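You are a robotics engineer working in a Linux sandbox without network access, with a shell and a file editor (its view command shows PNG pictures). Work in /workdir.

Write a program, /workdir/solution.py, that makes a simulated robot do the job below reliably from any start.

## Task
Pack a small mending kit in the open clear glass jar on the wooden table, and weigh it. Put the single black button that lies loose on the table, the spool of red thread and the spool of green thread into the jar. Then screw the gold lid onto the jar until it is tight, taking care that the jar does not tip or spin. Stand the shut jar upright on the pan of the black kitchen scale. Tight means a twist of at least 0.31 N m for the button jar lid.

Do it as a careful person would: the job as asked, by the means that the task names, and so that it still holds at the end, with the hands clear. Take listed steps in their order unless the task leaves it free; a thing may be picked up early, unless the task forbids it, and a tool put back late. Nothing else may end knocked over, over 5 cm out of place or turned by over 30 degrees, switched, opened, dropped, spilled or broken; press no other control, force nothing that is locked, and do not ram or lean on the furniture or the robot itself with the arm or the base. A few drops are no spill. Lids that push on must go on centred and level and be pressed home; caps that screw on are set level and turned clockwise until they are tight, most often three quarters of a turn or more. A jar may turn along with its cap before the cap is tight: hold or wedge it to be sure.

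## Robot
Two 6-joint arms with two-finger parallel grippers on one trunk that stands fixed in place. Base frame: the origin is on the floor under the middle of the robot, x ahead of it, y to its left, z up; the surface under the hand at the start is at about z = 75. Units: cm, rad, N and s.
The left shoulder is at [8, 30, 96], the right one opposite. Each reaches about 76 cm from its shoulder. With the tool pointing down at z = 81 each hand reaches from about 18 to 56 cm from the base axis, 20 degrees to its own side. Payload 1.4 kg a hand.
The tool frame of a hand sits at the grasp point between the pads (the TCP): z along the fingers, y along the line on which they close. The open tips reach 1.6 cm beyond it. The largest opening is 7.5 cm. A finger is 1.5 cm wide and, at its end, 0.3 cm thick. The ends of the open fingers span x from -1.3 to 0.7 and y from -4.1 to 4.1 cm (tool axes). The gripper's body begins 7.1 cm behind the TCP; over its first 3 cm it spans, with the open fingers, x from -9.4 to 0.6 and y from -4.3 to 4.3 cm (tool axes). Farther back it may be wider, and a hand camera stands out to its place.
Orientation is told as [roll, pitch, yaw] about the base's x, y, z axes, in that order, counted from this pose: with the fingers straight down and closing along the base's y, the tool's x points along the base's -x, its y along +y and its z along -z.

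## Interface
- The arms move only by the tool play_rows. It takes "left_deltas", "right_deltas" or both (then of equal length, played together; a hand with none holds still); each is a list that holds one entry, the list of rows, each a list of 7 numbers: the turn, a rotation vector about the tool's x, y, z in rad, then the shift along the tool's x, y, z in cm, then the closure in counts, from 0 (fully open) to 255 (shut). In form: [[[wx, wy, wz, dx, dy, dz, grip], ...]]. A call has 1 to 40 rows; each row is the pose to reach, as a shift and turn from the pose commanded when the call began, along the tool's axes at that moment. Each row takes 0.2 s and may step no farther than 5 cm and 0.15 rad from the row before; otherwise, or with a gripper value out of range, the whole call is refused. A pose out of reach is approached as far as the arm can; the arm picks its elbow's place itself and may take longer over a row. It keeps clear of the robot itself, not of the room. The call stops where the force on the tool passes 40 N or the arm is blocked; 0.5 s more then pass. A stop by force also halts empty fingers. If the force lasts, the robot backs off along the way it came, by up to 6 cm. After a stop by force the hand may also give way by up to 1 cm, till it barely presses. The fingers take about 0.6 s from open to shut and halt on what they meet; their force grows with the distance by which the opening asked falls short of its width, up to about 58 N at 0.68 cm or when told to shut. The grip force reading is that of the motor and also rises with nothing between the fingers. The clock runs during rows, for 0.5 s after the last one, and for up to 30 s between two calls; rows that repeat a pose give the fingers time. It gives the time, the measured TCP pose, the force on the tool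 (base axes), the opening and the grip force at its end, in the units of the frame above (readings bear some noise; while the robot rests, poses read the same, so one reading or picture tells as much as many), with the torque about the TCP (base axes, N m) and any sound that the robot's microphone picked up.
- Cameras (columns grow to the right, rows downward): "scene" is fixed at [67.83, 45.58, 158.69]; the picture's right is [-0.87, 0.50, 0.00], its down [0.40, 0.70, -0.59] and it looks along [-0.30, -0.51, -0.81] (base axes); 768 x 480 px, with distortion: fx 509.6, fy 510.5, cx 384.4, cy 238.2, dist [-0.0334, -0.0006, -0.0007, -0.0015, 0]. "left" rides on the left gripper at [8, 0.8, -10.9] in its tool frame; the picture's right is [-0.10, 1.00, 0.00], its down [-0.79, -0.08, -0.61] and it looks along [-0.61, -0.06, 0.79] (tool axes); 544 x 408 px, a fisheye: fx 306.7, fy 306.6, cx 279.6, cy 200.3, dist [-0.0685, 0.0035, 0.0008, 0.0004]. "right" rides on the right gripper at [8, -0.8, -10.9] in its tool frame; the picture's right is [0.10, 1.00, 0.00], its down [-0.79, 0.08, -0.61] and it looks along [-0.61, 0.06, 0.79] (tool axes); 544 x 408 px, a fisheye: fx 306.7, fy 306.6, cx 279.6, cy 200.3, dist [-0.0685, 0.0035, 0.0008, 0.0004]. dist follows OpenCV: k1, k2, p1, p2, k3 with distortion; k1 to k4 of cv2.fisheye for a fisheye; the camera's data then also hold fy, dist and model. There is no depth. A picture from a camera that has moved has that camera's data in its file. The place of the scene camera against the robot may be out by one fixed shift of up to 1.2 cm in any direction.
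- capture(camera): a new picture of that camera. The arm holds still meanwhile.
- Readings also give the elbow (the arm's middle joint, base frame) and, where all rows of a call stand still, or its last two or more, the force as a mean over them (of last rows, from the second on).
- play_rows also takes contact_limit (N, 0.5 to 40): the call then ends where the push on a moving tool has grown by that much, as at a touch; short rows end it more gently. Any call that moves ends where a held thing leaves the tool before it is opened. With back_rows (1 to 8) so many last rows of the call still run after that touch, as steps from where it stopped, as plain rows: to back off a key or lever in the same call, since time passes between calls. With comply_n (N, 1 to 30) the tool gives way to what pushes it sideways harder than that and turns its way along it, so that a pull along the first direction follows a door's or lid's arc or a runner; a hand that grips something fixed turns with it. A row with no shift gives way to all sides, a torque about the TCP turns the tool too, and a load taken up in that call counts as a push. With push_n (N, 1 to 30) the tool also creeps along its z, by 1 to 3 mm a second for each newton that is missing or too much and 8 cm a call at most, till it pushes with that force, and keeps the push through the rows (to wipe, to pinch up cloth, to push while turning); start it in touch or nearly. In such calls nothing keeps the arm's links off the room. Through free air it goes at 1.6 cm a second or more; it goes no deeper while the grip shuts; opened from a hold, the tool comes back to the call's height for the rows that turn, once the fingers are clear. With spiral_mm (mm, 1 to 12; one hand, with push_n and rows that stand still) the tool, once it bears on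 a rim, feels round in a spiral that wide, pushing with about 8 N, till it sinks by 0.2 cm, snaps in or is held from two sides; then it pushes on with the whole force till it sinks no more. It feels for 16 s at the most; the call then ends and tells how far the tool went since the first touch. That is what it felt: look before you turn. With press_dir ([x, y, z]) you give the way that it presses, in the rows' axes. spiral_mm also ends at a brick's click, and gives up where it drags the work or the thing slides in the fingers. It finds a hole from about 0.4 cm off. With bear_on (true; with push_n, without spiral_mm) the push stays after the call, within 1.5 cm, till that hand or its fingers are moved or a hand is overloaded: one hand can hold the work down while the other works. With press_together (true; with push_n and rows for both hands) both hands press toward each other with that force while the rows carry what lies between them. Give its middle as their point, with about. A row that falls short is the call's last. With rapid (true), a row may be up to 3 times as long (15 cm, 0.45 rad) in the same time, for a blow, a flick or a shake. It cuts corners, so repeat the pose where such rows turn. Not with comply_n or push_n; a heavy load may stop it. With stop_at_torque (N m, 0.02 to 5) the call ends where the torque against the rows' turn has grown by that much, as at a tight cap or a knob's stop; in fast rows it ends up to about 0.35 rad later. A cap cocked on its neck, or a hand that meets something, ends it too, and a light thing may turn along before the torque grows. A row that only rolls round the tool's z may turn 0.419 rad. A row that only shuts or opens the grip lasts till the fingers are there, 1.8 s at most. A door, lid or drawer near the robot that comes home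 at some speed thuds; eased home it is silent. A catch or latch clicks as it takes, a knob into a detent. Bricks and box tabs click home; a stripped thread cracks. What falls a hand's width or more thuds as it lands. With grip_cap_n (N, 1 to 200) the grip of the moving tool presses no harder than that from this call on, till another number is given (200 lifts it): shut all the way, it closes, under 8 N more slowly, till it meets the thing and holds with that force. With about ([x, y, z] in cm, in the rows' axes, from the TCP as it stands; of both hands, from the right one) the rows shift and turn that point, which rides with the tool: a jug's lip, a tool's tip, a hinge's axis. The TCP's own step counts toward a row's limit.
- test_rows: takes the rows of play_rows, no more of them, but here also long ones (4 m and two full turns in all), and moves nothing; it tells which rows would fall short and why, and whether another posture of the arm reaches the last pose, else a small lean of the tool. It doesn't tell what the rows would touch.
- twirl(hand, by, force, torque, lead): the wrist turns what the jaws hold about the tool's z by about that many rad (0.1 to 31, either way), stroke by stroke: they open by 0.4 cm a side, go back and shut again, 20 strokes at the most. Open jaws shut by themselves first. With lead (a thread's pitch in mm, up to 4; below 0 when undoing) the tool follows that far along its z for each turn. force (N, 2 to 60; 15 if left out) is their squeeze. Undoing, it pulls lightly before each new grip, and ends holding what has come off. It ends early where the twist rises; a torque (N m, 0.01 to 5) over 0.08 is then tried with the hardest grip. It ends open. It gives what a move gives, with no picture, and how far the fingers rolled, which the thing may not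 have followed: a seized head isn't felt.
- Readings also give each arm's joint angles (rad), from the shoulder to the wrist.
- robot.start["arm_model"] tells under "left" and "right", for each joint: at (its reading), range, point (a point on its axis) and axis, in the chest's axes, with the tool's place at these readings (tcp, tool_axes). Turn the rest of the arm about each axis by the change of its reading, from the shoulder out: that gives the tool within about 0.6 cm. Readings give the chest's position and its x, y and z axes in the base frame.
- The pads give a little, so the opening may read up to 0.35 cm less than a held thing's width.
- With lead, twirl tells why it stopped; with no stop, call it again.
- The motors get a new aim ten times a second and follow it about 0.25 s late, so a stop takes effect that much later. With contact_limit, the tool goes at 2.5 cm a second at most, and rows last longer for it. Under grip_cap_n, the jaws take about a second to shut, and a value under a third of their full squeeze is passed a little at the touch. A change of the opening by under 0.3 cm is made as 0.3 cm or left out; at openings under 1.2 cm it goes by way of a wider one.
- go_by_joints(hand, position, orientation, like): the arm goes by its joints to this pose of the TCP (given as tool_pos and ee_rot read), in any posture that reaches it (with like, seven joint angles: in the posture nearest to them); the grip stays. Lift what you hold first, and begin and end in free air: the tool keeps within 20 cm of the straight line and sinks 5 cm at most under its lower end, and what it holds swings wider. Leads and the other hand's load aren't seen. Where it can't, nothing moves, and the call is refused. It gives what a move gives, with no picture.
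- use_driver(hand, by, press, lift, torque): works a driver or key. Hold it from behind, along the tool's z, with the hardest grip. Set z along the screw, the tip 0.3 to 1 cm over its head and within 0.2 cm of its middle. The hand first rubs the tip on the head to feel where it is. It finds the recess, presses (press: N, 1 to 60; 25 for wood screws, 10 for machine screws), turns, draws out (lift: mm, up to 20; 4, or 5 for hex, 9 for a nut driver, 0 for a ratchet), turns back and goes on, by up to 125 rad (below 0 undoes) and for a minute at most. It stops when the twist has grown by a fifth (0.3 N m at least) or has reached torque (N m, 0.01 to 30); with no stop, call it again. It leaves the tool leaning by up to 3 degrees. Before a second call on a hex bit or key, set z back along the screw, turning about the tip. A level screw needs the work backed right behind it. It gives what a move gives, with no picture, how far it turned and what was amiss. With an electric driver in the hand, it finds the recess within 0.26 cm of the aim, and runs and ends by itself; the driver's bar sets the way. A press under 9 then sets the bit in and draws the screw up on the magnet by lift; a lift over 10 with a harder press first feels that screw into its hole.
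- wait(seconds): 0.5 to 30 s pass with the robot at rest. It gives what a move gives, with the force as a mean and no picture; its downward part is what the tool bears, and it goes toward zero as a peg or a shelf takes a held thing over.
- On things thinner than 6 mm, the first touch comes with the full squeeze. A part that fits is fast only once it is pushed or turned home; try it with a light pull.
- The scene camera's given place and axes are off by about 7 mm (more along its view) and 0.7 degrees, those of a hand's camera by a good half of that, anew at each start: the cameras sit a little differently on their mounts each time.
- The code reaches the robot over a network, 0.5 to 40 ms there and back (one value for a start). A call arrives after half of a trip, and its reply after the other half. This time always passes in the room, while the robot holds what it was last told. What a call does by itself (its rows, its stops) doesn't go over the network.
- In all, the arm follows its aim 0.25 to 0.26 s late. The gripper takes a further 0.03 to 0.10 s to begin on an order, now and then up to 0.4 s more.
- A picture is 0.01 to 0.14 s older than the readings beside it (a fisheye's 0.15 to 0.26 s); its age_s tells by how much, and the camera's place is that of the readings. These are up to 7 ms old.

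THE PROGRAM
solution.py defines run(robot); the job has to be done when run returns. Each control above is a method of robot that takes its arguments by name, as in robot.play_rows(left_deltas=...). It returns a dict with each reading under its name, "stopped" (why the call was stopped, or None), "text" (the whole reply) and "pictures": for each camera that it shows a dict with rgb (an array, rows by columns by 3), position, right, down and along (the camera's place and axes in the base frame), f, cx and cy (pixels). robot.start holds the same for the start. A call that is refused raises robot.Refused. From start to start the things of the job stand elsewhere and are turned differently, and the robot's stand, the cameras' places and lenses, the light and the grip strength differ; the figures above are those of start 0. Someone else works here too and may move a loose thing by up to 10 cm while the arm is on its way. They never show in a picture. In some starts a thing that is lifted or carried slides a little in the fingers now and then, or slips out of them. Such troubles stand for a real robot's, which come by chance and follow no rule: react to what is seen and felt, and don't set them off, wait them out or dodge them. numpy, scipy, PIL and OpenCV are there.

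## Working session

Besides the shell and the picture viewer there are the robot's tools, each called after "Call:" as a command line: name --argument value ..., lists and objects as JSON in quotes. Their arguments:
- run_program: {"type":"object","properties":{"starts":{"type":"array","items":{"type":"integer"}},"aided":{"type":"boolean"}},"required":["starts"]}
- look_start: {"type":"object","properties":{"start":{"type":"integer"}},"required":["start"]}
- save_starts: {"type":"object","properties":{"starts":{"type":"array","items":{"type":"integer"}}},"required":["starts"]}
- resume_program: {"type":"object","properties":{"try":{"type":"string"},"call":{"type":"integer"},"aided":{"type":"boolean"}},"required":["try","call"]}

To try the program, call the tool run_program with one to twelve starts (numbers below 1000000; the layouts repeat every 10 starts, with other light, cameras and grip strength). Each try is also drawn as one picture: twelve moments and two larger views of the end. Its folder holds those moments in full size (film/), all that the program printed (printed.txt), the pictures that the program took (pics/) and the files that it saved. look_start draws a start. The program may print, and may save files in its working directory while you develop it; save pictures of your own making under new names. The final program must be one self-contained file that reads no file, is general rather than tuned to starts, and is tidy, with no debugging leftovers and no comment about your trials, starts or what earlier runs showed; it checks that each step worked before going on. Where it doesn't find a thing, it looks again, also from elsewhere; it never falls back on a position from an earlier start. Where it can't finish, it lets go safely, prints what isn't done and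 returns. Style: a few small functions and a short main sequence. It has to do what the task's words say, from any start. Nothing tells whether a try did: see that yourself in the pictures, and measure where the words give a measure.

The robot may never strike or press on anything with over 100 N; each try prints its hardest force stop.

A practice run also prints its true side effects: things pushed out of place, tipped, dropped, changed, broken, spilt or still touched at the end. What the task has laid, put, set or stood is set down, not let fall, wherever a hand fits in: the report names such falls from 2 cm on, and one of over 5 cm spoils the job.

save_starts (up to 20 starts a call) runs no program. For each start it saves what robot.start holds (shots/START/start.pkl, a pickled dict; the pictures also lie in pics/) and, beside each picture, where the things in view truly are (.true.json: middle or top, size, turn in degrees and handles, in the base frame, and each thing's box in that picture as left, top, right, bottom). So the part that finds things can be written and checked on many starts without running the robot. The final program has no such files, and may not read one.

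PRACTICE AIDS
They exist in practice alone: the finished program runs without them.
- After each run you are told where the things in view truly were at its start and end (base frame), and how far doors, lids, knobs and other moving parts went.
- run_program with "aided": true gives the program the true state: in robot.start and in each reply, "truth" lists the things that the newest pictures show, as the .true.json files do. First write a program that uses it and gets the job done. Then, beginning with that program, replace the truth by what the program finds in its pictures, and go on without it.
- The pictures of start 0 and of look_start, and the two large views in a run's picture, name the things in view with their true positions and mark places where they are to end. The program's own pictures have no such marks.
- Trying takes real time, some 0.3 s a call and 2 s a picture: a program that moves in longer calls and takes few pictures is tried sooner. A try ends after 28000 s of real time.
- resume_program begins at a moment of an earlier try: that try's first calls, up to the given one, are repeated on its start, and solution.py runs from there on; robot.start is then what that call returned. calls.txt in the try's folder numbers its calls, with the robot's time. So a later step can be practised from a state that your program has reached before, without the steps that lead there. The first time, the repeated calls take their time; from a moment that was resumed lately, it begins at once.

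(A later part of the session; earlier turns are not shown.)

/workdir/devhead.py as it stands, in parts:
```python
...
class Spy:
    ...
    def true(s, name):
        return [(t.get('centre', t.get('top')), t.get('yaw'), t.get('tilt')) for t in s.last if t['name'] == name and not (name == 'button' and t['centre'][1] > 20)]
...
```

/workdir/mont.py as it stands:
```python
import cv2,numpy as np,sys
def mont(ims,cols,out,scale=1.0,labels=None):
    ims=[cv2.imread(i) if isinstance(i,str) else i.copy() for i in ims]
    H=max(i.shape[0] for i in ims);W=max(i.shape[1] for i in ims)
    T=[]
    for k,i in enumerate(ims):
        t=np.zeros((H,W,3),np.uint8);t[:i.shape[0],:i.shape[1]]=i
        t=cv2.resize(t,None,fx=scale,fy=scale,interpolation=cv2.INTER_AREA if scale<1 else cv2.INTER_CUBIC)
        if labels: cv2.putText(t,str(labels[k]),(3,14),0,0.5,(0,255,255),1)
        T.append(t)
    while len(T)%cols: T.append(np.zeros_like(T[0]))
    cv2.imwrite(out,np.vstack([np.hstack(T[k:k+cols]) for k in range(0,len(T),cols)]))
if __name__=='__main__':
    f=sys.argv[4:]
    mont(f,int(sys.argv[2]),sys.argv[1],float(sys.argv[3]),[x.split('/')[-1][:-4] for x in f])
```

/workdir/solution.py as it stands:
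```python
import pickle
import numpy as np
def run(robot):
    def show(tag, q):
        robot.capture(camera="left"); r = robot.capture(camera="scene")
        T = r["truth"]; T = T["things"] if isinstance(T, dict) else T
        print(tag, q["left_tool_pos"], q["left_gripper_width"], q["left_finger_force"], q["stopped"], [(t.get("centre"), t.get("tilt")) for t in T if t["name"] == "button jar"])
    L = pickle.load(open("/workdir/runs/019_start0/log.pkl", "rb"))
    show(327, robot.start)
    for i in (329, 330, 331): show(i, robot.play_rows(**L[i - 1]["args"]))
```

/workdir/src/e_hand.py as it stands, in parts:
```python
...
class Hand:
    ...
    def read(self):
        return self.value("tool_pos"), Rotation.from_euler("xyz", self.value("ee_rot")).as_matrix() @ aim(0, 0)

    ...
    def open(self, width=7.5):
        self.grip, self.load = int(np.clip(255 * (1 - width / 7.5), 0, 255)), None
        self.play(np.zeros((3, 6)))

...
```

```bash
cd /workdir && cat src/g_job.py; cat devhead.py x0.py
```

```text
# ---------------------------------------------------------------- picking up

def grasp_of(desk, thing):
    """How a thing is taken: opening, force, tilts (the best first), rise and depth.

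    The point that lies by the rise over the thing's place goes that deep along the tool's z.
    """
    if thing is desk.lid:
        return 7.5, 45, [45], -0.35, 0.95
    if thing is desk.shut_jar:
        return 7.5, 200, [70], -0.45, 0.0
    if thing is desk.button:
        return 4.2, 25, [15, 25, 5, 35, -5, -15, 45], 0.0, 1.3
    if thing.heading is None:
        return 4.8, 25, [20, 10, 30, 0, -10, 40], 1.15, 1.3
    return 4.8, 25, [0, 10, -10, 20], 0.0, 0.9


def behind_trunk(hand, pose):
    """How far the hand's camera is behind the trunk's front, which then hides part of the table."""
    return max(0, TRUNK_FRONT - (pose[0] + pose[1] @ hand.mount)[0])


def plan_pick(desk, hand, thing):
    """The poses from which to look at a thing and in which to grasp it."""
    opening, _, tilts, rise, depth = grasp_of(desk, thing)
    options = []
    for swing in range(-110, 111, 10):
        heading = hand.bearing(thing.place) + swing
        if thing.heading is not None and abs((heading - thing.heading + 90) % 180 - 90) > 5:
            continue
        for tilt in tilts:
            grasp = backed((thing.place + rise * UP, aim(heading, tilt)), depth)
            for slant in {min(tilt, 20), min(tilt, 45)}:
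                view = thing.place + max(8, 13 - thing.height) * UP, aim(heading, slant)
                view = view[0] + behind_trunk(hand, view) * flat(0), view[1]
                options.append((abs(swing) / 70 + abs(tilt - tilts[0]) / 30 + max(0, slant - 20) / 20, [view, grasp]))
    return desk.choose(hand, options, opening, thing)


def sight_lid(hand, grasp, place):
    """Corrects a hand that leans too far to see the table, by its view of the lid, from short of the grasp."""
    hand.settle(raised(backed(grasp, 2), 1.5), 0.4)
    score, seen = pinpoint(rim_score, hand.look(), place, 1.4)
    trace("sight", score, place - seen)  # dev
    expect(score > 0.25, "the lid is not where it was")
    hand.learn(place - seen)


def pick(desk, hand, thing):
    """Comes over a thing, finds it again and lifts it."""
    opening, force, *_ = grasp_of(desk, thing)
    hand.travel(plan_pick(desk, hand, thing)[0])
    hand.open()
    view = hand.look(desk.scene)
    desk.track(view, thing)
    desk.confirm(thing, view)
    if thing.score is lid_score:
        thing.place = np.append(pinpoint(rim_score, view, thing.place, 0.4)[1][:2], thing.place[2])
    grasp, before = plan_pick(desk, hand, thing)[1], thing.place
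    if thing.score is lid_score:
        hand.settle(raised(grasp, 5), 1)
        sight_lid(hand, grasp, thing.place)
    else:
        hand.open(opening)
        hand.settle(raised(grasp, 3), 0.3)
        if not behind_trunk(hand, grasp):
            expect(thing.find([hand.look(desk.scene)], 1), f"{thing.name} is not where it was")
            grasp = grasp[0] + (thing.place - before), grasp[1]
    if thing is desk.button:
        hand.settle(raised(grasp, 0.7), speed=6)
        hand.touch_down(grasp[0][2])
    else:
        hand.settle(grasp, speed=6)
    hand.shut(thing, force)
    hand.move(raised(hand.pose(), 2), 6)


# ---------------------------------------------------------------- filling the jar

def plan_release(desk, hand):
    """The poses from which to look at the jar and in which the held thing is in its mouth, the fingers just clear."""
    jar, options, held, tilt = desk.jar, [], hand.held, lean(hand.taken_at[1])[1]
    if hand.load.heading is not None:  # a lying spool goes in end first
        held, tilt = held - flat(lean(hand.taken_at[1])[0]) @ hand.taken_at[1], tilt + 60
    for swing in range(-60, 61, 20):
        heading = hand.bearing(jar.place) + swing
        for other in tilt + np.arange(-20, 41, 10):
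            axes = aim(heading, other)
            height = TABLE + JAR_HEIGHT + 0.4 - (gripper_parts(3)[0] @ axes[2]).min()
            release = np.append((jar.place - axes @ held)[:2], height), axes
            view = overhead((jar.place - 2 * flat(heading), aim(heading, np.clip(other, 10, 22))))
            options.append((abs(swing) / 70 + abs(other - tilt) / 15, [view, release]))
    return desk.choose(hand, options, 4, jar)


def seen_in_jar(desk, thing, view):
    jar = desk.jar.place
    if thing is desk.button:
        return rate(button_score, view, grid(jar + (0.8 - RING_HEIGHT) * UP, 2.4, 0.15).reshape(-1, 3), None).max() > 0.2
    greenness = view.colours(jar + block((-2.5, 2.5), (-2.5, 2.5), (-7.5, 0))[None])[..., 2]
    trace("greenness", np.nanpercentile(greenness, [1, 3, 50, 97, 99]))  # dev
    return mean(greenness < -0.12 if thing is desk.red else greenness > 0.18)[0] > 0.02


def put_in(desk, thing):
    hand = desk.right
    if not hand.holds():
        if hand.load:
            hand.open()
            expect(desk.search(thing), f"{thing.name} fell and is not to be seen")
            if np.linalg.norm((thing.place - desk.jar.place)[:2]) < JAR_RADIUS:
                return desk.loose.remove(thing)
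        pick(desk, hand, thing)
    above = plan_release(desk, hand)[0]
    hand.travel(above)
    desk.confirm(desk.jar, hand.look(desk.scene))
    release, before = plan_release(desk, hand)[1], desk.jar.place
    hand.settle(raised(release, 4), 0.3)
    if thing.heading is None:
        score, place = pinpoint(ring_score, hand.look(desk.scene), before, 0.5)
        trace("mouth", score, place - before)  # dev
        expect(score > desk.jar.least, "the jar is not where it was")
        release = release[0] + (place - before) * [1, 1, 0], release[1]
    hand.settle(release, speed=5)
    expect(hand.holds(), f"{thing.name} fell out of the fingers")
    hand.open(thing.width + 1)
    hand.move(raised(release, 4), 10)
    hand.move(raised(above, 2))
    hand.open()
    seen = seen_in_jar(desk, thing, hand.look(desk.scene))
    trace("inside", thing.name, seen)  # dev
    if not seen and desk.search(thing):
        expect(np.linalg.norm((thing.place - desk.jar.place)[:2]) < JAR_RADIUS + 0.5, f"{thing.name} missed the jar")
    desk.loose.remove(thing)


# ---------------------------------------------------------------- shutting the jar

def side_grip(hand, ring, short=0.7, rise=0.0):
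    """The pose that holds the jar from the side, low and with the camera on top, so that the lid stays free."""
    heading = hand.bearing(ring) + 70
    return ring - short * flat(heading) + (rise - 3) * UP, aim(heading + 180, -53)


def facing(desk):
    """The heading in which the left hand faces the right one across the jar."""
    return desk.right.bearing(desk.jar.place) - 110


def sight_ring(desk):
    score, place = pinpoint(ring_score, desk.right.look(desk.scene), desk.jar.place)
    trace("ring", score, place)  # dev
    expect(score > desk.jar.least, "the jar is not where it was")
    desk.jar.place = place


def hold_jar(desk):
    """Takes hold of the jar, and moves it if both hands can't work well where it stands."""
    hand, jar = desk.right, desk.jar
    hand.open()
    hand.travel(side_grip(hand, jar.place, 5, TRAVEL_HEIGHT - 5))
    desk.confirm(jar, hand.look(desk.scene))
    hand.settle(side_grip(hand, jar.place, 7, 1), 0.5)
    for short, within in ((5, 0.3), (3, 0.2), (0.7, 0.2)):
        sight_ring(desk)
        hand.settle(side_grip(hand, jar.place, short), within, 5)
    hand.shut(jar)
    spots = jar.place * UP + block((35, 46), (-11, 5), (0, 0))
    if desk.left.load is None:
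        spots = spots[np.linalg.norm((spots - desk.lid.place)[:, :2], axis=1) > 11]
    spot = spots[np.linalg.norm(spots - jar.place, axis=1).argmin()]
    if np.linalg.norm(spot - jar.place) > 2.5:
        goal = side_grip(hand, spot)
        hand.settle(raised(hand.pose(), 2.2), 0.5, 5)
        hand.settle(raised(goal, 2.2), 0.5, 8)
        hand.settle(raised(goal, 0.7), speed=4)
        hand.touch_down(goal[0][2])
        jar.place = hand.load_place()
        hand.open()
        hand.settle(side_grip(hand, jar.place))
        hand.shut(jar)
    sight_ring(desk)
    hand.held = (jar.place - hand.pose()[0]) @ hand.pose()[1]


def see_lid(desk, expected, pitches, reach):
    """Looks at the lid over the held jar: its score, the middle of its top, and how far its far edge is raised."""
    desk.right.reading = desk.left.reading
    view, hinge = desk.right.look(), flat(facing(desk) - 90)

    def fits(place, pitches, reach):
        return [(*pinpoint(rim_score, view, place, reach, turn(np.radians(pitch) * hinge) @ UP), pitch) for pitch in pitches]

    _, place, pitch = max(fits(expected, pitches, reach), key=lambda fit: fit[0])
    fit = max(fits(place, pitch + np.arange(-3, 4), 0.2), key=lambda fit: fit[0])
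    trace("lid", fit[0], (fit[1] - desk.right.load_place()) @ aim(facing(desk), 180) - (SEATED_HEIGHT - RING_HEIGHT) * UP, fit[2])  # dev
    return fit


def seat_of(desk):
    return desk.right.load_place() + (SEATED_HEIGHT - RING_HEIGHT) * UP


def lid_is_seated(desk):
    score, place, pitch = see_lid(desk, seat_of(desk), (-6, 0, 6), 0.9)
    offset, desk.shut_jar.place = place - seat_of(desk), place
    return score > 0.35 and np.linalg.norm(offset[:2]) < 0.35 and offset[2] < 0.35 and abs(pitch) < 4


def take_jar_and_lid(desk):
    """Gets the jar into the right hand and the lid into the left; the lid first if it lies near the jar."""
    left, right = desk.left, desk.right
    if left.load and not left.holds():
        left.let_go()
        expect(desk.search(desk.lid), "the lid fell and is not to be seen")
    if not left.holds() and desk.lid.place[1] < desk.jar.place[1] + 10:
        if right.load:
            right.let_go()
        right.park()
        pick(desk, left, desk.lid)
    if not right.holds():
        if left.holds():
            left.travel(left.on_side(36, 25, 88, -25, 45))
        hold_jar(desk)
    if not left.holds():
        pick(desk, left, desk.lid)


def set_lid(desk):
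    """Hooks the lid's near edge over the neck, so that it centres itself, and lowers it level."""
    take_jar_and_lid(desk)
    left, heading, tilt = desk.left, facing(desk), 45

    def pose(rise, forward, pitch):
        return left.bringing(seat_of(desk) + rise * UP + forward * flat(heading), aim(heading, tilt + pitch))

    left.settle(overhead(left.pose(), 13.5), 1)
    left.settle(pose(3.2, -4, 6), 1, 12)
    for _ in range(4):
        for rise, reach in ((2.8, 1.2), (2.1, 0.4)):
            left.settle(pose(rise, -0.9, 12), speed=5)
            score, place, pitch = see_lid(desk, left.load_place(), (0, 6, 12, 18), reach)
            expect(score > 0.35 and left.holds(), "the lid is not to be seen in the fingers")
            position, axes = left.pose()
            left.held, tilt = (place - position) @ axes, lean(axes)[1] - pitch
        way = [pose(*step) for step in ((0.65, -0.9, 12), (0.45, 0.1, 10), (0.3, 0.45, 7), (-0.1, 0.3, 1), (-0.4, 0.2, -1))]
        hover = left.pose()
        for start, goal in zip([hover] + way, way):
            left.move(goal, 2, start)
        if lid_is_seated(desk):
            left.open()
            if lid_is_seated(desk):
                return desk.loose.remove(desk.lid)
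            left.load, desk.lid.place = desk.lid, desk.shut_jar.place
            left.shut(desk.lid, 45)
        left.move(raised(hover, 0.7), 4, way[-1])
    raise Failed("the lid does not go onto the neck")


def screw(desk):
    """Turns the lid clockwise, stroke by stroke, till the twist between the two hands is enough."""
    left, lid = desk.left, desk.shut_jar

    def grip(swing):
        return lid.place - (0.45 + (28 - swing) / 150) * UP, aim(facing(desk) + swing, 70)

    def twist():
        return (left.reading["left_torque"][2] - left.reading["right_torque"][2]) / 2

    def stroke():
        left.settle(grip(28), speed=8)
        idle, swing = twist(), 28
        left.shut(lid)
        while swing > -26:
            step = 8 if twist() - idle < 0.25 else 4
            left.move(grip(swing - step), 8, grip(swing))
            swing, desk.turned = swing - step, desk.turned + step
            trace("twist", desk.turned, idle, left.reading["left_torque"][2], left.reading["right_torque"][2], left.value("force"))  # dev
            expect(left.holds(), "the fingers slid off the lid")
            if twist() - idle > TIGHT:
                left.play(np.zeros((2, 6)))
                if twist() - idle > TIGHT - 0.05:
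                    return True
        return False

    left.open()
    sight_lid(left, grip(0), lid.place)
    tight = False
    while not tight:
        expect(desk.turned < 800, "the lid does not get tight")
        tight = stroke()
        left.open()
        score, place, _ = see_lid(desk, lid.place, (0,), 0.6)
        expect(score > 0.35 and desk.right.holds(), "the jar has moved in the fingers")
        lid.place = place
    expect(desk.turned > 120, "the lid jammed on its thread")
    left.settle(grip(28), speed=8)
    left.shut(lid)


# ---------------------------------------------------------------- weighing

def pan_of(desk):
    """The middle of the scale's pan, as it is seen now."""
    scale, view = desk.scale, desk.picture()
    if scale.place is None or not (scale.find([view], 2.4) or scale.find([view], 12)):
        expect(scale.find([view], 25, np.array([62.0, 5.0])) or desk.search(scale), "the scale is not to be seen")
    return scale.place + PAN_OFFSET * flat(scale.heading)


def weigh(desk):
    hand, jar = desk.left, desk.shut_jar
    if desk.right.load:
        desk.right.let_go()
    desk.right.park()
    desk.loose = []
    if not hand.holds():
        if hand.load:
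            hand.let_go()
            expect(desk.search(jar), "the jar fell and is not to be seen upright")
        pick(desk, hand, jar)
    pan = pan_of(desk)
    heading, distance = hand.bearing(pan), np.linalg.norm((pan - hand.shoulder)[:2])
    goal = hand.bringing(pan - np.clip(distance - 67, 0, 2.5) * flat(heading) + SHUT_HEIGHT * UP, aim(heading, 70))
    hand.settle(overhead(hand.pose(), goal[0][2] - TABLE + 1.5), 0.5, 5)
    hand.move(raised(goal, 2), 10)
    expect(np.linalg.norm(pan_of(desk) - pan) < 1.5, "the scale keeps moving")
    hand.settle(raised(goal, 1), 0.8, 5)
    hand.touch_down(goal[0][2])
    expect(hand.holds(), "the jar fell out of the fingers")
    jar.place = hand.load_place()
    hand.let_go()
    hand.move(shifted(hand.pose(), np.append(5 * UP - 14 * flat(heading), [0, 0, 0])), 12)
    hand.park()
    expect(jar.find([desk.picture()], 3) or desk.search(jar), "the jar is not to be seen upright")
    expect(np.linalg.norm((jar.place - pan)[:2]) < 4.5, "the jar is off the pan")


def withdraw(desk):
    """Sets down what a hand still carries, where it was taken from, and gets both hands clear."""
    for hand in (desk.left, desk.right):
        with suppress(Failed, desk.robot.Refused):
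            if hand.holds() and hand.miss(hand.taken_at) > 2:
                hand.travel(raised(hand.taken_at, 1))
                hand.touch_down(hand.taken_at[0][2])
        with suppress(Failed, desk.robot.Refused):
            if hand.load:
                hand.let_go()
            hand.park()


def attempt(robot, step):
    """Tries a step till it works; gives the reason if it never does."""
    for _ in range(TRIES):
        try:
            step()
            return None
        except (Failed, robot.Refused) as error:
            reason = str(error)
            trace("FAILED", reason)  # dev
    return reason


def run(robot):
    desk = Desk(robot)
    steps = [("find the things", desk.survey),
             *((f"put {thing.name} into the jar", partial(put_in, desk, thing)) for thing in (desk.button, desk.red, desk.green)),
             ("set the lid on the jar", partial(set_lid, desk)),
             ("screw it tight", partial(screw, desk)),
             ("stand the jar on the scale", partial(weigh, desk))]
    for index, (_, step) in enumerate(steps):
        trace("STEP", steps[index][0])  # dev
        reason = attempt(robot, step)
        if reason:
            print(f"Stopped: {reason}. Not done: {'; '.join(name for name, _ in steps[index:])}.")
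            break
    withdraw(desk)

# ======== dev
import pickle, sys, io
REPLAY = None
np.set_printoptions(suppress=True, linewidth=220, precision=2)
LOG = []
class Spy:
    def __init__(s, robot):
        s.robot, s.start, s.Refused, s.truth, s.n, s.t, s.last = robot, robot.start, robot.Refused, {}, 0, 0, []
        s.old = []; global SPY; SPY = s
        if REPLAY:
            d = '/workdir/runs/' + REPLAY[0]; s.old = pickle.load(open(d + '/log.pkl', 'rb'))[:REPLAY[1]]
            try: s.start = pickle.load(open(d + '/start.pkl', 'rb'))
            except OSError: s.start = pickle.load(open('/workdir/shots/%s/start.pkl' % d.split('start')[-1], 'rb'))
            sys.stdout, s.out = io.StringIO(), sys.stdout
        pickle.dump({a: ({c: dict(p) for c, p in b.items()} if a == 'pictures' else b) for a, b in s.start.items()}, open('start.pkl', 'wb'))
        s.note(s.start)
    def note(s, r):
        T = r.get('truth')
        if T:
            s.last = T['things'] if isinstance(T, dict) else T
    def true(s, name):
        return [(t.get('centre', t.get('top')), t.get('yaw'), t.get('tilt')) for t in s.last if t['name'] == name and not (name == 'button' and t['centre'][1] > 20)]
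    def __getattr__(s, name):
        def call(**k):
            if s.n < len(s.old):
                assert s.old[s.n]['name'] == name, (s.n, name, s.old[s.n]['name'])
                r = s.old[s.n]['r']
                if s.n == len(s.old) - 1: sys.stdout = s.out
            else: r = getattr(s.robot, name)(**k)
            s.n += 1; s.note(r); s.t = r.get('t', getattr(s, 't', 0))
            LOG.append(dict(name=name, args=k, r={a: ({c: dict(p) for c, p in b.items()} if a == 'pictures' else b) for a, b in r.items()}))
            if name not in ('capture', 'test_rows'):
                x = [t for t in r['text'].split('\n') if t and not t.startswith(('left_', 'right_', 'chest', 't:', 'truth')) and 'joints allow' not in t and 'stops so far' not in t]
                if x or r['stopped']: trace('!', r['stopped'] or x[0][-110:])
            return r
        return call
TRACE = []
def trace(*a):
    f = lambda x: '%.2f' % x if isinstance(x, (float, np.floating)) or getattr(x, 'shape', 1) == () else '[' + ' '.join(map(f, x)) + ']' if isinstance(x, (list, tuple, np.ndarray)) else str(x)
    TRACE.append(f"#{SPY.n} t{getattr(SPY, 't', 0):.0f} " + ' '.join(map(f, a)))
P = lambda *a: np.array(a, float)
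job = run
def run(robot):
    robot = Spy(robot)
    try: job(robot)
    finally:
        pickle.dump(LOG, open('log.pkl', 'wb')); open('trace.txt', 'w').write('\n'.join(TRACE) + '\n')
```

```bash
cd /workdir && cat tr.py lg2.py caps.py rp.py; ls runs; for s in 2 4 5 8; do echo "== $s"; sed -n '/set the lid/,$p' runs/019_start$s/trace.txt | grep -v ' fix ' | head -40; done
```

```text
# tr.py GLOB [full]: short summary of traces
import sys,glob,re
for d in sorted(glob.glob('runs/'+sys.argv[1])):
    T=open(d+'/trace.txt').read().split('\n'); print('==',d,open(d+'/printed.txt').read().strip()[-300:])
    out=[];tw=[]
    for l in T:
        w=l.split()
        if len(w)<3: continue
        k=w[2]
        if k=='twist': tw.append(w); continue
        if k=='fix':
            v=list(map(float,re.search(r'\[(.*)\]',l).group(1).split()))
            if max(map(abs,v[:3]))<0.8: continue
        if k=='find':
            m=re.search(r' (-?\d\.\d\d) \[.*\] (\S+) (\S+)$',l)
            if m.group(3) in('1.50','11'): continue
            if float(m.group(1))>0.5: continue
        if k in('choose','mount','ring','held'): continue
        if k=='STEP': l=' '.join(w[:2])+' >'+' '.join(w[3:])[:22]
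        if k=='shut' and float(w[4])>5.8 and w[3]=='left': continue
        if k=='!' and 'thud' in l: l=w[0]+' thud'
        out.append(re.sub(r' t\d+ ',' ',l).replace('the ','').replace('spool of ','').replace(' thread',''))
    print(' | '.join(out))
    if tw: print('   twist', [' '.join(w[3:]) for w in tw[-2:]])
# lg2.py RUN a b: left/right readings in the (forward, lateral, up) frame of the left heading at call a
import sys,pickle,glob,numpy as np
from scipy.spatial.transform import Rotation as Ro
np.set_printoptions(suppress=True,linewidth=220,precision=2)
L=pickle.load(open(glob.glob(f'runs/{sys.argv[1]}')[0]+'/log.pkl','rb')); F=None
for i in range(int(sys.argv[2]),int(sys.argv[3])+1):
    l=L[i-1]; r=l['r']
    if l['name']!='play_rows': continue
    R=Ro.from_euler('xyz',r['left_ee_rot']); z=R.apply([0,0,-1]); y=R.apply([0,1,0]); h=np.arctan2(z[1],z[0])
    if F is None: F=Ro.from_euler('z',h).as_matrix(); p0=np.array(r['left_tool_pos']); q0=np.array(r['right_tool_pos'])
    print(i,(r['left_tool_pos']-p0)@F,'h%.0f t%.0f r%.1f'%(np.degrees(h),np.degrees(np.arccos(-z[2])),np.degrees(y[2])),(r['left_force']@F).round(0),'R',(r['right_tool_pos']-q0)@F,r['left_gripper_width'])
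import pickle,sys,glob
from mont import mont
d=glob.glob(f'runs/{sys.argv[1]}')[0]; L=pickle.load(open(d+'/log.pkl','rb'))
C={i+1:list(l['r']['pictures'].items())[0] for i,l in enumerate(L) if l['name']=='capture'}
if len(sys.argv)<3: print({i:c[0][0] for i,c in C.items()})
else:
    I=list(map(int,sys.argv[4:])); mont([C[i][1]['rgb'][...,::-1] for i in I],int(sys.argv[2]),'v/a.png',float(sys.argv[3]),I)
import pickle
import numpy as np
RUN, A, B = "@RUN", @A, @B
def run(robot):
    def show(tag, q):
        r = robot.capture(camera="right")
        T = r["truth"]; T = T["things"] if isinstance(T, dict) else T
        D = {t["name"]: t for t in T}
        j, l = D.get("button jar"), D.get("button jar lid")
        print(tag, q["left_tool_pos"], q["left_force"], q["right_tool_pos"], q["right_force"], "jar", j and (j["centre"], j.get("tilt")), "lid", l and j and (np.round(np.subtract(l["centre"], j["centre"]), 2).tolist(), l.get("tilt")))
    L = pickle.load(open("/workdir/runs/%s/log.pkl" % RUN, "rb"))
    show(A, robot.start)
    for i in range(A + 1, B + 1):
        if L[i - 1]["name"] == "play_rows": show(i, robot.play_rows(**L[i - 1]["args"]))
002_start0
003_start0
004_start1
005_start0
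005_start11
005_start16
005_start18
005_start19
005_start2
005_start3
005_start4
005_start5
005_start7
006_start1
007_start1
008_start3
009_start6
010_start6
011_start6
012_start6
013_start6
014_start1
015_start1
016_start0
016_start2
016_start3
016_start4
016_start5
016_start6
016_start7
016_start8
016_start9
017_start0
018_start8
019_start0
019_start2
019_start3
019_start4
019_start5
019_start8
020_start0
== 2
#151 t200 STEP set the lid on the jar
#155 t208 find the jar 0.68 [42.01 -11.80 83.20] None 2.50
#157 t210 ring 0.86 [42.06 -12.06 83.40]
#160 t213 ring 0.84 [42.04 -12.16 83.52]
#163 t216 ring 0.79 [42.01 -11.76 83.21]
#167 t222 shut right 6.88 49.50
#168 t222 ring 0.72 [42.06 -11.80 83.16]
#169 t222 choose 0.00 [-31.92 45.00]
#174 t229 find the lid 0.68 [36.79 10.81 76.45] None 2.50
#175 t229 choose 0.00 [-31.96 45.00]
#178 t233 sight 0.58 [-0.17 0.13 0.19]
#181 t238 shut left 5.96 50.60
#188 t249 lid 0.62 [-0.54 0.13 2.52] 12.00
#190 t252 lid 0.64 [-0.82 -0.44 1.87] 11.00
#196 t259 lid 0.60 [0.33 0.00 0.03] -7.00
#203 t269 lid 0.61 [0.00 -0.01 0.01] -3.00
#209 t276 lid 0.69 [-0.73 -0.04 0.04] 3.00
#215 t283 lid 0.64 [-0.72 -0.06 0.11] 3.00
#222 t291 lid 0.71 [-0.99 -0.04 0.04] 3.00
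#226 t297 lid 0.68 [-1.09 -0.06 0.14] 3.00
#227 t298 ! as far as the arm can: row 2 (row 2: joint 4 at its end (1 is at the shoulder); short by 0.2 cm and 0.105 rad)
#232 t303 lid 0.56 [-0.38 -0.08 0.36] -1.00
#234 t306 ! as far as the arm can: row 3 (row 3: joint 4 at its end (1 is at the shoulder); short by 0.3 cm and 0.052 rad)
#235 t308 ! as far as the arm can: row 2 (row 2: joint 4 at its end (1 is at the shoulder); short by 1.0 cm and 0.087 rad)
#236 t308 ! as far as the arm can: row 2 (row 2: joint 4 at its end (1 is at the shoulder); short by 0.9 cm and 0.087 rad)
#237 t309 ! as far as the arm can: row 2 (row 2: joint 4 at its end (1 is at the shoulder); short by 0.9 cm and 0.087 rad)
#238 t310 ! as far as the arm can: row 2 (row 2: joint 4 at its end (1 is at the shoulder); short by 0.8 cm and 0.087 rad)
#238 t310 FAILED the left hand fell short of its goal
#239 t312 ! stopped in row 7 (left hand): the force on the tool passed its limit at 40 N (the readings are from after the stop); the commanded pose is now the measured one
#239 t312 FAILED the left hand stopped (stopped in row 7 (left hand): the force on the tool passed its limit at 40 N (the readings are from after the stop); the commanded pose is now the measured one)
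#240 t314 ! stops so far: 1, the hardest at 40 N
#241 t316 ! stops so far: 1, the hardest at 40 N
#242 t317 ! heard: thud
#243 t319 ! stops so far: 1, the hardest at 40 N
#244 t320 ! stops so far: 1, the hardest at 40 N
#245 t325 ! stops so far: 1, the hardest at 40 N
#246 t326 ! stops so far: 1, the hardest at 40 N
#247 t331 ! stops so far: 1, the hardest at 40 N
#248 t331 ! stops so far: 1, the hardest at 40 N
#250 t333 ! stops so far: 1, the hardest at 40 N
== 4
#117 t162 STEP set the lid on the jar
#121 t170 find the jar 0.77 [39.85 -10.31 83.20] None 2.50
#123 t173 ring 0.69 [39.93 -10.45 83.39]
#126 t176 ring 0.72 [39.91 -10.38 83.29]
#130 t180 ring 0.82 [39.95 -10.39 83.35]
#133 t184 shut right 7.02 55.00
#134 t184 ring 0.75 [39.93 -10.07 83.10]
#135 t184 choose 0.00 [-23.83 45.00]
#140 t191 find the lid 0.65 [40.51 14.89 76.45] None 2.50
#141 t191 choose 0.00 [-23.78 45.00]
#144 t195 sight 0.63 [0.10 0.18 0.02]
#147 t201 shut left 5.94 41.10
#155 t213 lid 0.68 [-0.93 0.05 2.55] 13.00
#158 t217 lid 0.69 [-0.91 -0.04 1.89] 12.00
#164 t224 lid 0.66 [0.28 -0.04 -0.20] -9.00
#170 t232 lid 0.66 [-0.27 0.26 2.70] 9.00
#174 t237 lid 0.71 [-0.83 -0.23 1.97] 12.00
#180 t244 lid 0.66 [0.22 0.42 0.92] 0.00
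#183 t248 lid 0.65 [-0.94 -0.01 2.92] 13.00
#186 t252 lid 0.68 [-1.00 0.10 2.55] 12.00
#192 t260 lid 0.68 [0.41 0.49 0.94] 1.00
#195 t264 lid 0.69 [-1.16 -0.21 2.46] 12.00
#199 t269 lid 0.72 [-0.93 0.09 2.05] 12.00
#205 t276 lid 0.68 [0.55 0.46 0.85] 0.00
#206 t279 FAILED the lid does not go onto the neck
#211 t285 lid 0.64 [-0.58 0.31 2.89] 10.00
#213 t288 lid 0.71 [-0.83 -0.22 1.98] 12.00
#219 t295 lid 0.65 [0.13 0.02 -0.05] -1.00
#221 t297 lid 0.68 [0.35 -0.02 -0.09] -8.00
#222 t300 shut left 5.94 42.70
#228 t309 FAILED the left hand fell short of its goal
#239 t321 lid 0.66 [-0.72 -0.06 2.32] 7.00
#245 t327 lid 0.69 [-0.80 -0.27 1.94] 13.00
#251 t335 lid 0.68 [0.48 0.39 0.86] -1.00
#255 t340 lid 0.68 [-1.03 -0.07 2.71] 11.00
#258 t344 lid 0.66 [-0.88 0.14 2.36] 13.00
#264 t351 lid 0.64 [0.06 0.12 0.63] 0.00
#267 t356 lid 0.68 [-1.21 -0.17 2.58] 12.00
#273 t362 lid 0.67 [-0.94 0.21 2.20] 12.00
#279 t370 lid 0.70 [-0.50 0.09 0.37] -1.00
== 5
#114 t156 STEP set the lid on the jar
#118 t164 find the jar 0.87 [36.39 -7.44 83.20] None 2.50
#120 t167 ring 0.82 [36.32 -7.40 83.13]
#123 t170 ring 0.85 [36.40 -7.46 83.14]
#126 t173 ring 0.92 [36.31 -7.34 83.05]
#128 t177 shut right 7.06 58.60
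#129 t177 ring 0.76 [36.36 -7.33 83.06]
#130 t177 choose 0.00 [-24.96 45.00]
#135 t184 find the lid 0.66 [46.70 11.18 76.45] None 2.50
#136 t184 choose 0.00 [-24.92 45.00]
#139 t188 sight 0.61 [-0.34 0.19 0.52]
#142 t194 shut left 5.93 40.40
#148 t204 lid 0.57 [-0.81 0.32 2.63] 13.00
#151 t208 lid 0.63 [-0.81 0.06 2.11] 12.00
#157 t215 lid 0.60 [0.05 0.08 -0.26] -5.00
#160 t219 lid 0.60 [-0.15 -0.02 2.54] 9.00
#162 t222 lid 0.63 [-0.87 0.10 2.09] 12.00
#168 t229 lid 0.59 [0.30 0.35 0.90] 1.00
#170 t232 lid 0.52 [-0.84 0.04 2.91] 12.00
#173 t236 lid 0.63 [-1.04 0.05 2.04] 12.00
#179 t243 lid 0.61 [0.12 0.01 -0.12] -6.00
#185 t253 FAILED the left hand fell short of its goal
#195 t265 FAILED the left hand fell short of its goal
#204 t275 FAILED the left hand fell short of its goal
#214 t285 lid 0.65 [-1.64 -0.04 -0.13] 14.00
#220 t294 lid 0.63 [-1.41 -0.02 -0.04] 9.00
#226 t301 lid 0.59 [-0.89 0.18 -0.15] -3.00
#232 t310 FAILED the left hand fell short of its goal
#242 t321 lid 0.58 [-1.56 0.04 0.13] 7.00
#247 t330 FAILED the left hand fell short of its goal
#258 t341 lid 0.58 [-1.59 -0.08 0.10] 3.00
#261 t348 ! stopped in row 5 (left hand): the arm was blocked; the commanded pose is now the measured one
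#261 t348 FAILED the left hand stopped (stopped in row 5 (left hand): the arm was blocked; the commanded pose is now the measured one)
#262 t349 ! stops so far: 1
#263 t350 ! stops so far: 1
#264 t351 ! stops so far: 1
#265 t352 ! stops so far: 1
#266 t354 ! stops so far: 1
#267 t356 ! stops so far: 1
#268 t357 ! stops so far: 1
== 8
#141 t196 STEP set the lid on the jar
#144 t201 ! as far as the arm can: row 8 (row 8: joint 4 at its end (1 is at the shoulder); short by 0.3 cm and 0.105 rad)
#147 t208 find the jar 0.59 [33.98 7.36 83.20] None 2.50
#150 t212 ring 0.84 [33.99 7.26 83.28]
#155 t217 ring 0.81 [33.99 7.24 83.26]
#158 t220 ring 0.86 [33.98 7.20 83.28]
#160 t224 shut right 7.02 57.90
#161 t224 ring 0.69 [33.94 7.32 83.20]
#162 t224 choose 0.00 [-18.12 45.00]
#167 t230 find the lid 0.68 [34.69 20.72 76.45] None 2.50
#168 t230 choose 0.14 [-27.85 45.00]
#171 t234 sight 0.52 [0.04 -0.11 -0.12]
#174 t239 shut left 5.91 40.30
#180 t248 lid 0.62 [-0.63 0.17 2.89] 12.00
#182 t251 lid 0.66 [-0.97 -0.02 2.11] 12.00
#188 t258 lid 0.64 [0.12 0.01 -0.12] -4.00
#194 t268 lid 0.57 [-0.67 0.16 3.10] 10.00
#196 t271 lid 0.66 [-0.98 -0.09 1.94] 11.00
#202 t278 lid 0.63 [0.65 0.10 1.53] -4.00
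#206 t283 lid 0.62 [-0.40 0.21 2.88] 8.00
#208 t286 lid 0.65 [-0.81 0.16 2.14] 12.00
#214 t294 lid 0.66 [0.88 0.23 1.67] -2.00
#218 t298 lid 0.62 [-0.40 0.34 2.93] 4.00
#221 t303 lid 0.69 [-0.85 -0.13 2.02] 12.00
#227 t310 lid 0.67 [-0.05 0.09 0.72] -4.00
#228 t313 FAILED the lid does not go onto the neck
#243 t329 lid 0.68 [-0.92 0.01 0.75] 5.00
#248 t337 FAILED the left hand fell short of its goal
#259 t348 lid 0.68 [-1.10 -0.02 0.79] 6.00
#265 t356 lid 0.69 [-1.21 -0.00 0.82] 6.00
#271 t363 lid 0.70 [-0.29 0.02 0.81] -5.00
#278 t372 lid 0.63 [-0.19 0.04 0.95] -3.00
#284 t379 lid 0.44 [-0.33 -0.04 1.44] 7.00
#290 t386 lid 0.62 [-0.00 -0.10 0.89] -9.00
#297 t394 lid 0.49 [0.30 0.08 1.39] -3.00
#298 t397 ! as far as the arm can: row 1 (row 1: joint 4 at its end (1 is at the shoulder); short by 0.3 cm and 0.052 rad)
#299 t398 !  as far as the arm can: row 1 (row 1: joint 4 at its end (1 is at the shoulder); short by 0.4 cm and 0.07 rad)
#300 t399 !  as far as the arm can: row 1 (row 1: joint 4 at its end (1 is at the shoulder); short by 0.4 cm and 0.07 rad)
#301 t400 !  as far as the arm can: row 1 (row 1: joint 4 at its end (1 is at the shoulder); short by 0.4 cm and 0.07 rad)
#302 t400 !  as far as the arm can: row 1 (row 1: joint 4 at its end (1 is at the shoulder); short by 0.4 cm and 0.07 rad)
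```

```bash
cd /workdir && sed -n '/def set_lid/,/def screw/p' src_v1/g_job.py; cat runs/020_start0/printed.txt | head -20; python3 - <<'E'
import json,glob
print(open(glob.glob('shots/3/pics/*scene*true.json')[0]).read()[:2500])
E
```

```text
def set_lid(desk):
    """Sets the held lid on the neck, near edge first so that it centres itself; tells whether it lies level there."""
    left, right = desk.left, desk.right
    position, axes = right.pose()
    seat = (desk.jar.place + (SEATED_HEIGHT - RING_HEIGHT) * UP - position) @ axes
    heading, tilt = right.bearing(desk.jar.place) - 110, 45
    ahead, hinge = flat(heading), flat(heading - 90)
    held = (desk.lid.place - left.taken_at[0]) @ left.taken_at[1] * [1, 0, 1]

    def seat_place():
        position, axes = right.pose()
        return position + axes @ seat

    def pose(rise, forward, pitch):
        axes = aim(heading, tilt + pitch)
        return seat_place() + rise * UP + forward * ahead - axes @ held, axes

    def lid_place():
        position, axes = left.pose()
        return position + axes @ held

    if not (left.settle(raised(left.taken_at, 12.5), 1, 10) and left.settle(pose(3.5, -5, 0), 1, 12)):
        return False
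    for attempt in range(4):
        for rise, reach in ((2.4, 1.1), (1.7, 0.4)):
            if not left.settle(pose(rise, -0.45, 7), 0.15, 5):
                return False
            score, place, pitch = see_lid(desk, lid_place(), hinge, (-5, 1, 7, 13), reach)
            if score > 0.35:
                if attempt == 0 and rise > 2:
                    left.learn(place - lid_place())
                position, axes = left.pose()
                held, tilt = (place - position) @ axes, tilt + np.clip(7 - pitch, -8, 8) * (abs(7 - pitch) > 1)
        for step in ((1.45, -0.45, 7), (1.15, -0.45, 7), (0.85, -0.45, 7), (0.7, -0.15, 7), (0.5, 0.1, 6), (0.25, 0.05, 3), (0, 0, 0)):
            if not left.move(pose(*step), 3):
                return False
        score, place, pitch = see_lid(desk, lid_place(), hinge, (-6, 0, 6), 0.5)
        if score > 0.35 and np.linalg.norm((place - seat_place())[:2]) < 0.35 and place[2] < seat_place()[2] + 0.45:
            left.open()
            score, desk.shut_jar.place, pitch = see_lid(desk, seat_place(), hinge, (-6, 0, 6), 0.6)
            return score > 0.35 and abs(pitch) < 4 and desk.shut_jar.place[2] < seat_place()[2] + 0.3
        left.move(raised(left.pose(), 1.2), 4)
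    raise Failed("the lid does not go onto the neck")


def screw(desk):
327 [43.2, 1.38, 84.67] 5.96 58.3 None [([42.8, 1.5, 79.9], 0)]
329 [42.28, 2.18, 86.12] 5.96 57.7 None [([41.6, 2.5, 81.3], 4)]
330 [43.11, 1.66, 87.84] 5.96 58.4 None [([42.7, 1.9, 83.0], 1)]
331 [57.58, 3.19, 92.08] 0.0 44.5 stopped in row 11 (left hand): the held thing left the tool; the commanded pose is now the measured one [([52.8, 2.5, 79.9], 0)]
{"time_s": 0.0, "things": [{"name": "button", "centre": [19.1, -1.9, 75.2], "size": [2.2, 2.1, 0.4], "yaw": -65.0, "tilt": 0, "foot_top_z": [75.0, 75.4], "box": [421, 194, 430, 200]}, {"name": "button jar", "centre": [37.2, 3.3, 79.9], "size": [7.2, 7.2, 9.8], "yaw": -161.0, "tilt": 0, "foot_top_z": [75.0, 84.8], "box": [367, 203, 403, 260]}, {"name": "thread spool", "centre": [35.5, -12.1, 77.1], "size": [2.8, 2.8, 4.3], "yaw": -161.0, "tilt": 0, "foot_top_z": [75.0, 79.3], "box": [335, 190, 348, 212]}, {"name": "thread spool", "centre": [35.0, -27.3, 77.1], "size": [2.8, 2.8, 4.3], "yaw": -86.0, "tilt": 0, "foot_top_z": [75.0, 79.3], "box": [294, 159, 308, 180]}, {"name": "kitchen scale pan", "top": [64.8, 14.8, 76.8], "size": [14.6, 14.0], "yaw": -96.0}, {"name": "button", "centre": [48.7, 34.0, 76.6], "size": [2.2, 2.1, 0.4], "yaw": 116.0, "tilt": 0, "foot_top_z": [76.4, 76.8], "box": [460, 372, 474, 384]}, {"name": "button", "centre": [49.3, 32.9, 76.2], "size": [2.2, 2.1, 0.4], "yaw": -69.0, "tilt": 0, "foot_top_z": [76.1, 76.4], "box": [451, 371, 462, 383]}, {"name": "button jar lid", "centre": [36.0, 20.0, 75.7], "size": [6.1, 6.1, 1.5], "yaw": -180.0, "tilt": 0, "foot_top_z": [75.0, 76.5], "box": [434, 274, 468, 304]}, {"name": "button", "centre": [48.7, 34.0, 75.9], "size": [2.2, 2.1, 0.4], "yaw": 180.0, "tilt": 0, "foot_top_z": [75.7, 76.1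]}, {"name": "button dish", "centre": [50.0, 34.0, 77.1], "size": [12.0, 11.7, 4.1], "yaw": -180.0, "tilt": 0, "foot_top_z": [75.0, 79.1], "box": [424, 342, 502, 414]}, {"name": "blank card", "centre": [50.0, -28.0, 75.0], "size": [12.7, 7.6, 0.0], "yaw": -102.0, "tilt": 0, "foot_top_z": [75.0, 75.0], "box": [221, 183, 273, 226]}, {"name": "button", "centre": [49.3, 35.1, 76.2], "size": [2.2, 2.1, 0.4], "yaw": 5.0, "tilt": 0, "foot_top_z": [76.1, 76.4], "box": [463, 382, 476, 393]}, {"name": "button", "centre": [50.7, 32.9, 76.6], "size": [2.2, 2.1, 0.4], "yaw": 42.0, "tilt": 0, "foot_top_z": [76.4, 76.8], "box": [446, 375, 460, 388]}, {"name": "button", "centre": [50.7, 35.1, 76.6], "size": [2.2, 2.1, 0.4], "yaw": 79.0, "tilt": 0, "foot_top_z": [76.4, 76.8], "box": [457, 384, 471, 398]}, {"name": "glue stick", "centre": [52.0, -40.0, 79.8], "size": [2.5, 2.4, 9.7], "yaw": -180.0, "tilt": 0, "foot_top_z": [75.0, 84.7], "box": [196, 147, 217, 187]}, {"name": "button", "centre": [51.3, 34.0, 76.2], "size": [2.2, 2.1, 0.4], "yaw": -32.0, "tilt": 0, "foot_top_z": [76.1, 76.4], "box": [449, 384, 463, 396]}]}
```

```bash
cd /workdir && sed 's/@RUN/019_start4/; s/@A/157/; s/@B/222/' rp.py > solution.py && python3 lg2.py 019_start4 156 166
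```

```text
156 [0. 0. 0.] h-77 t56 r4.0 [-2. -1.  1.] R [0. 0. 0.] 5.94
157 [ 0.09 -0.18  0.02] h-77 t56 r4.0 [-2.  0.  0.] R [0. 0. 0.] 5.94
159 [ 0.19 -0.12 -0.93] h-77 t56 r3.9 [-1. -1.  1.] R [-0.01  0.    0.  ] 5.94
160 [ 0.9  -0.27 -1.44] h-77 t54 r3.6 [-4. -2.  0.] R [-0.01  0.   -0.01] 5.94
161 [ 1.04 -0.25 -1.61] h-77 t50 r3.3 [-5. -2.  0.] R [0.01 0.01 0.  ] 5.94
162 [ 1.24 -0.23 -1.71] h-77 t45 r3.1 [-6. -3.  0.] R [0.05 0.02 0.02] 5.94
163 [ 1.26 -0.22 -1.71] h-77 t44 r3.2 [-7. -3.  2.] R [0.06 0.06 0.05] 5.94
165 [-0.16 -0.21 -1.34] h-76 t53 r3.9 [ 5.  3. -3.] R [-0.47 -0.12  0.13] 5.94
166 [ 0.23 -0.13  1.89] h-78 t57 r3.4 [ 2. -0. -1.] R [-0.44 -0.1   0.13] 5.94
```

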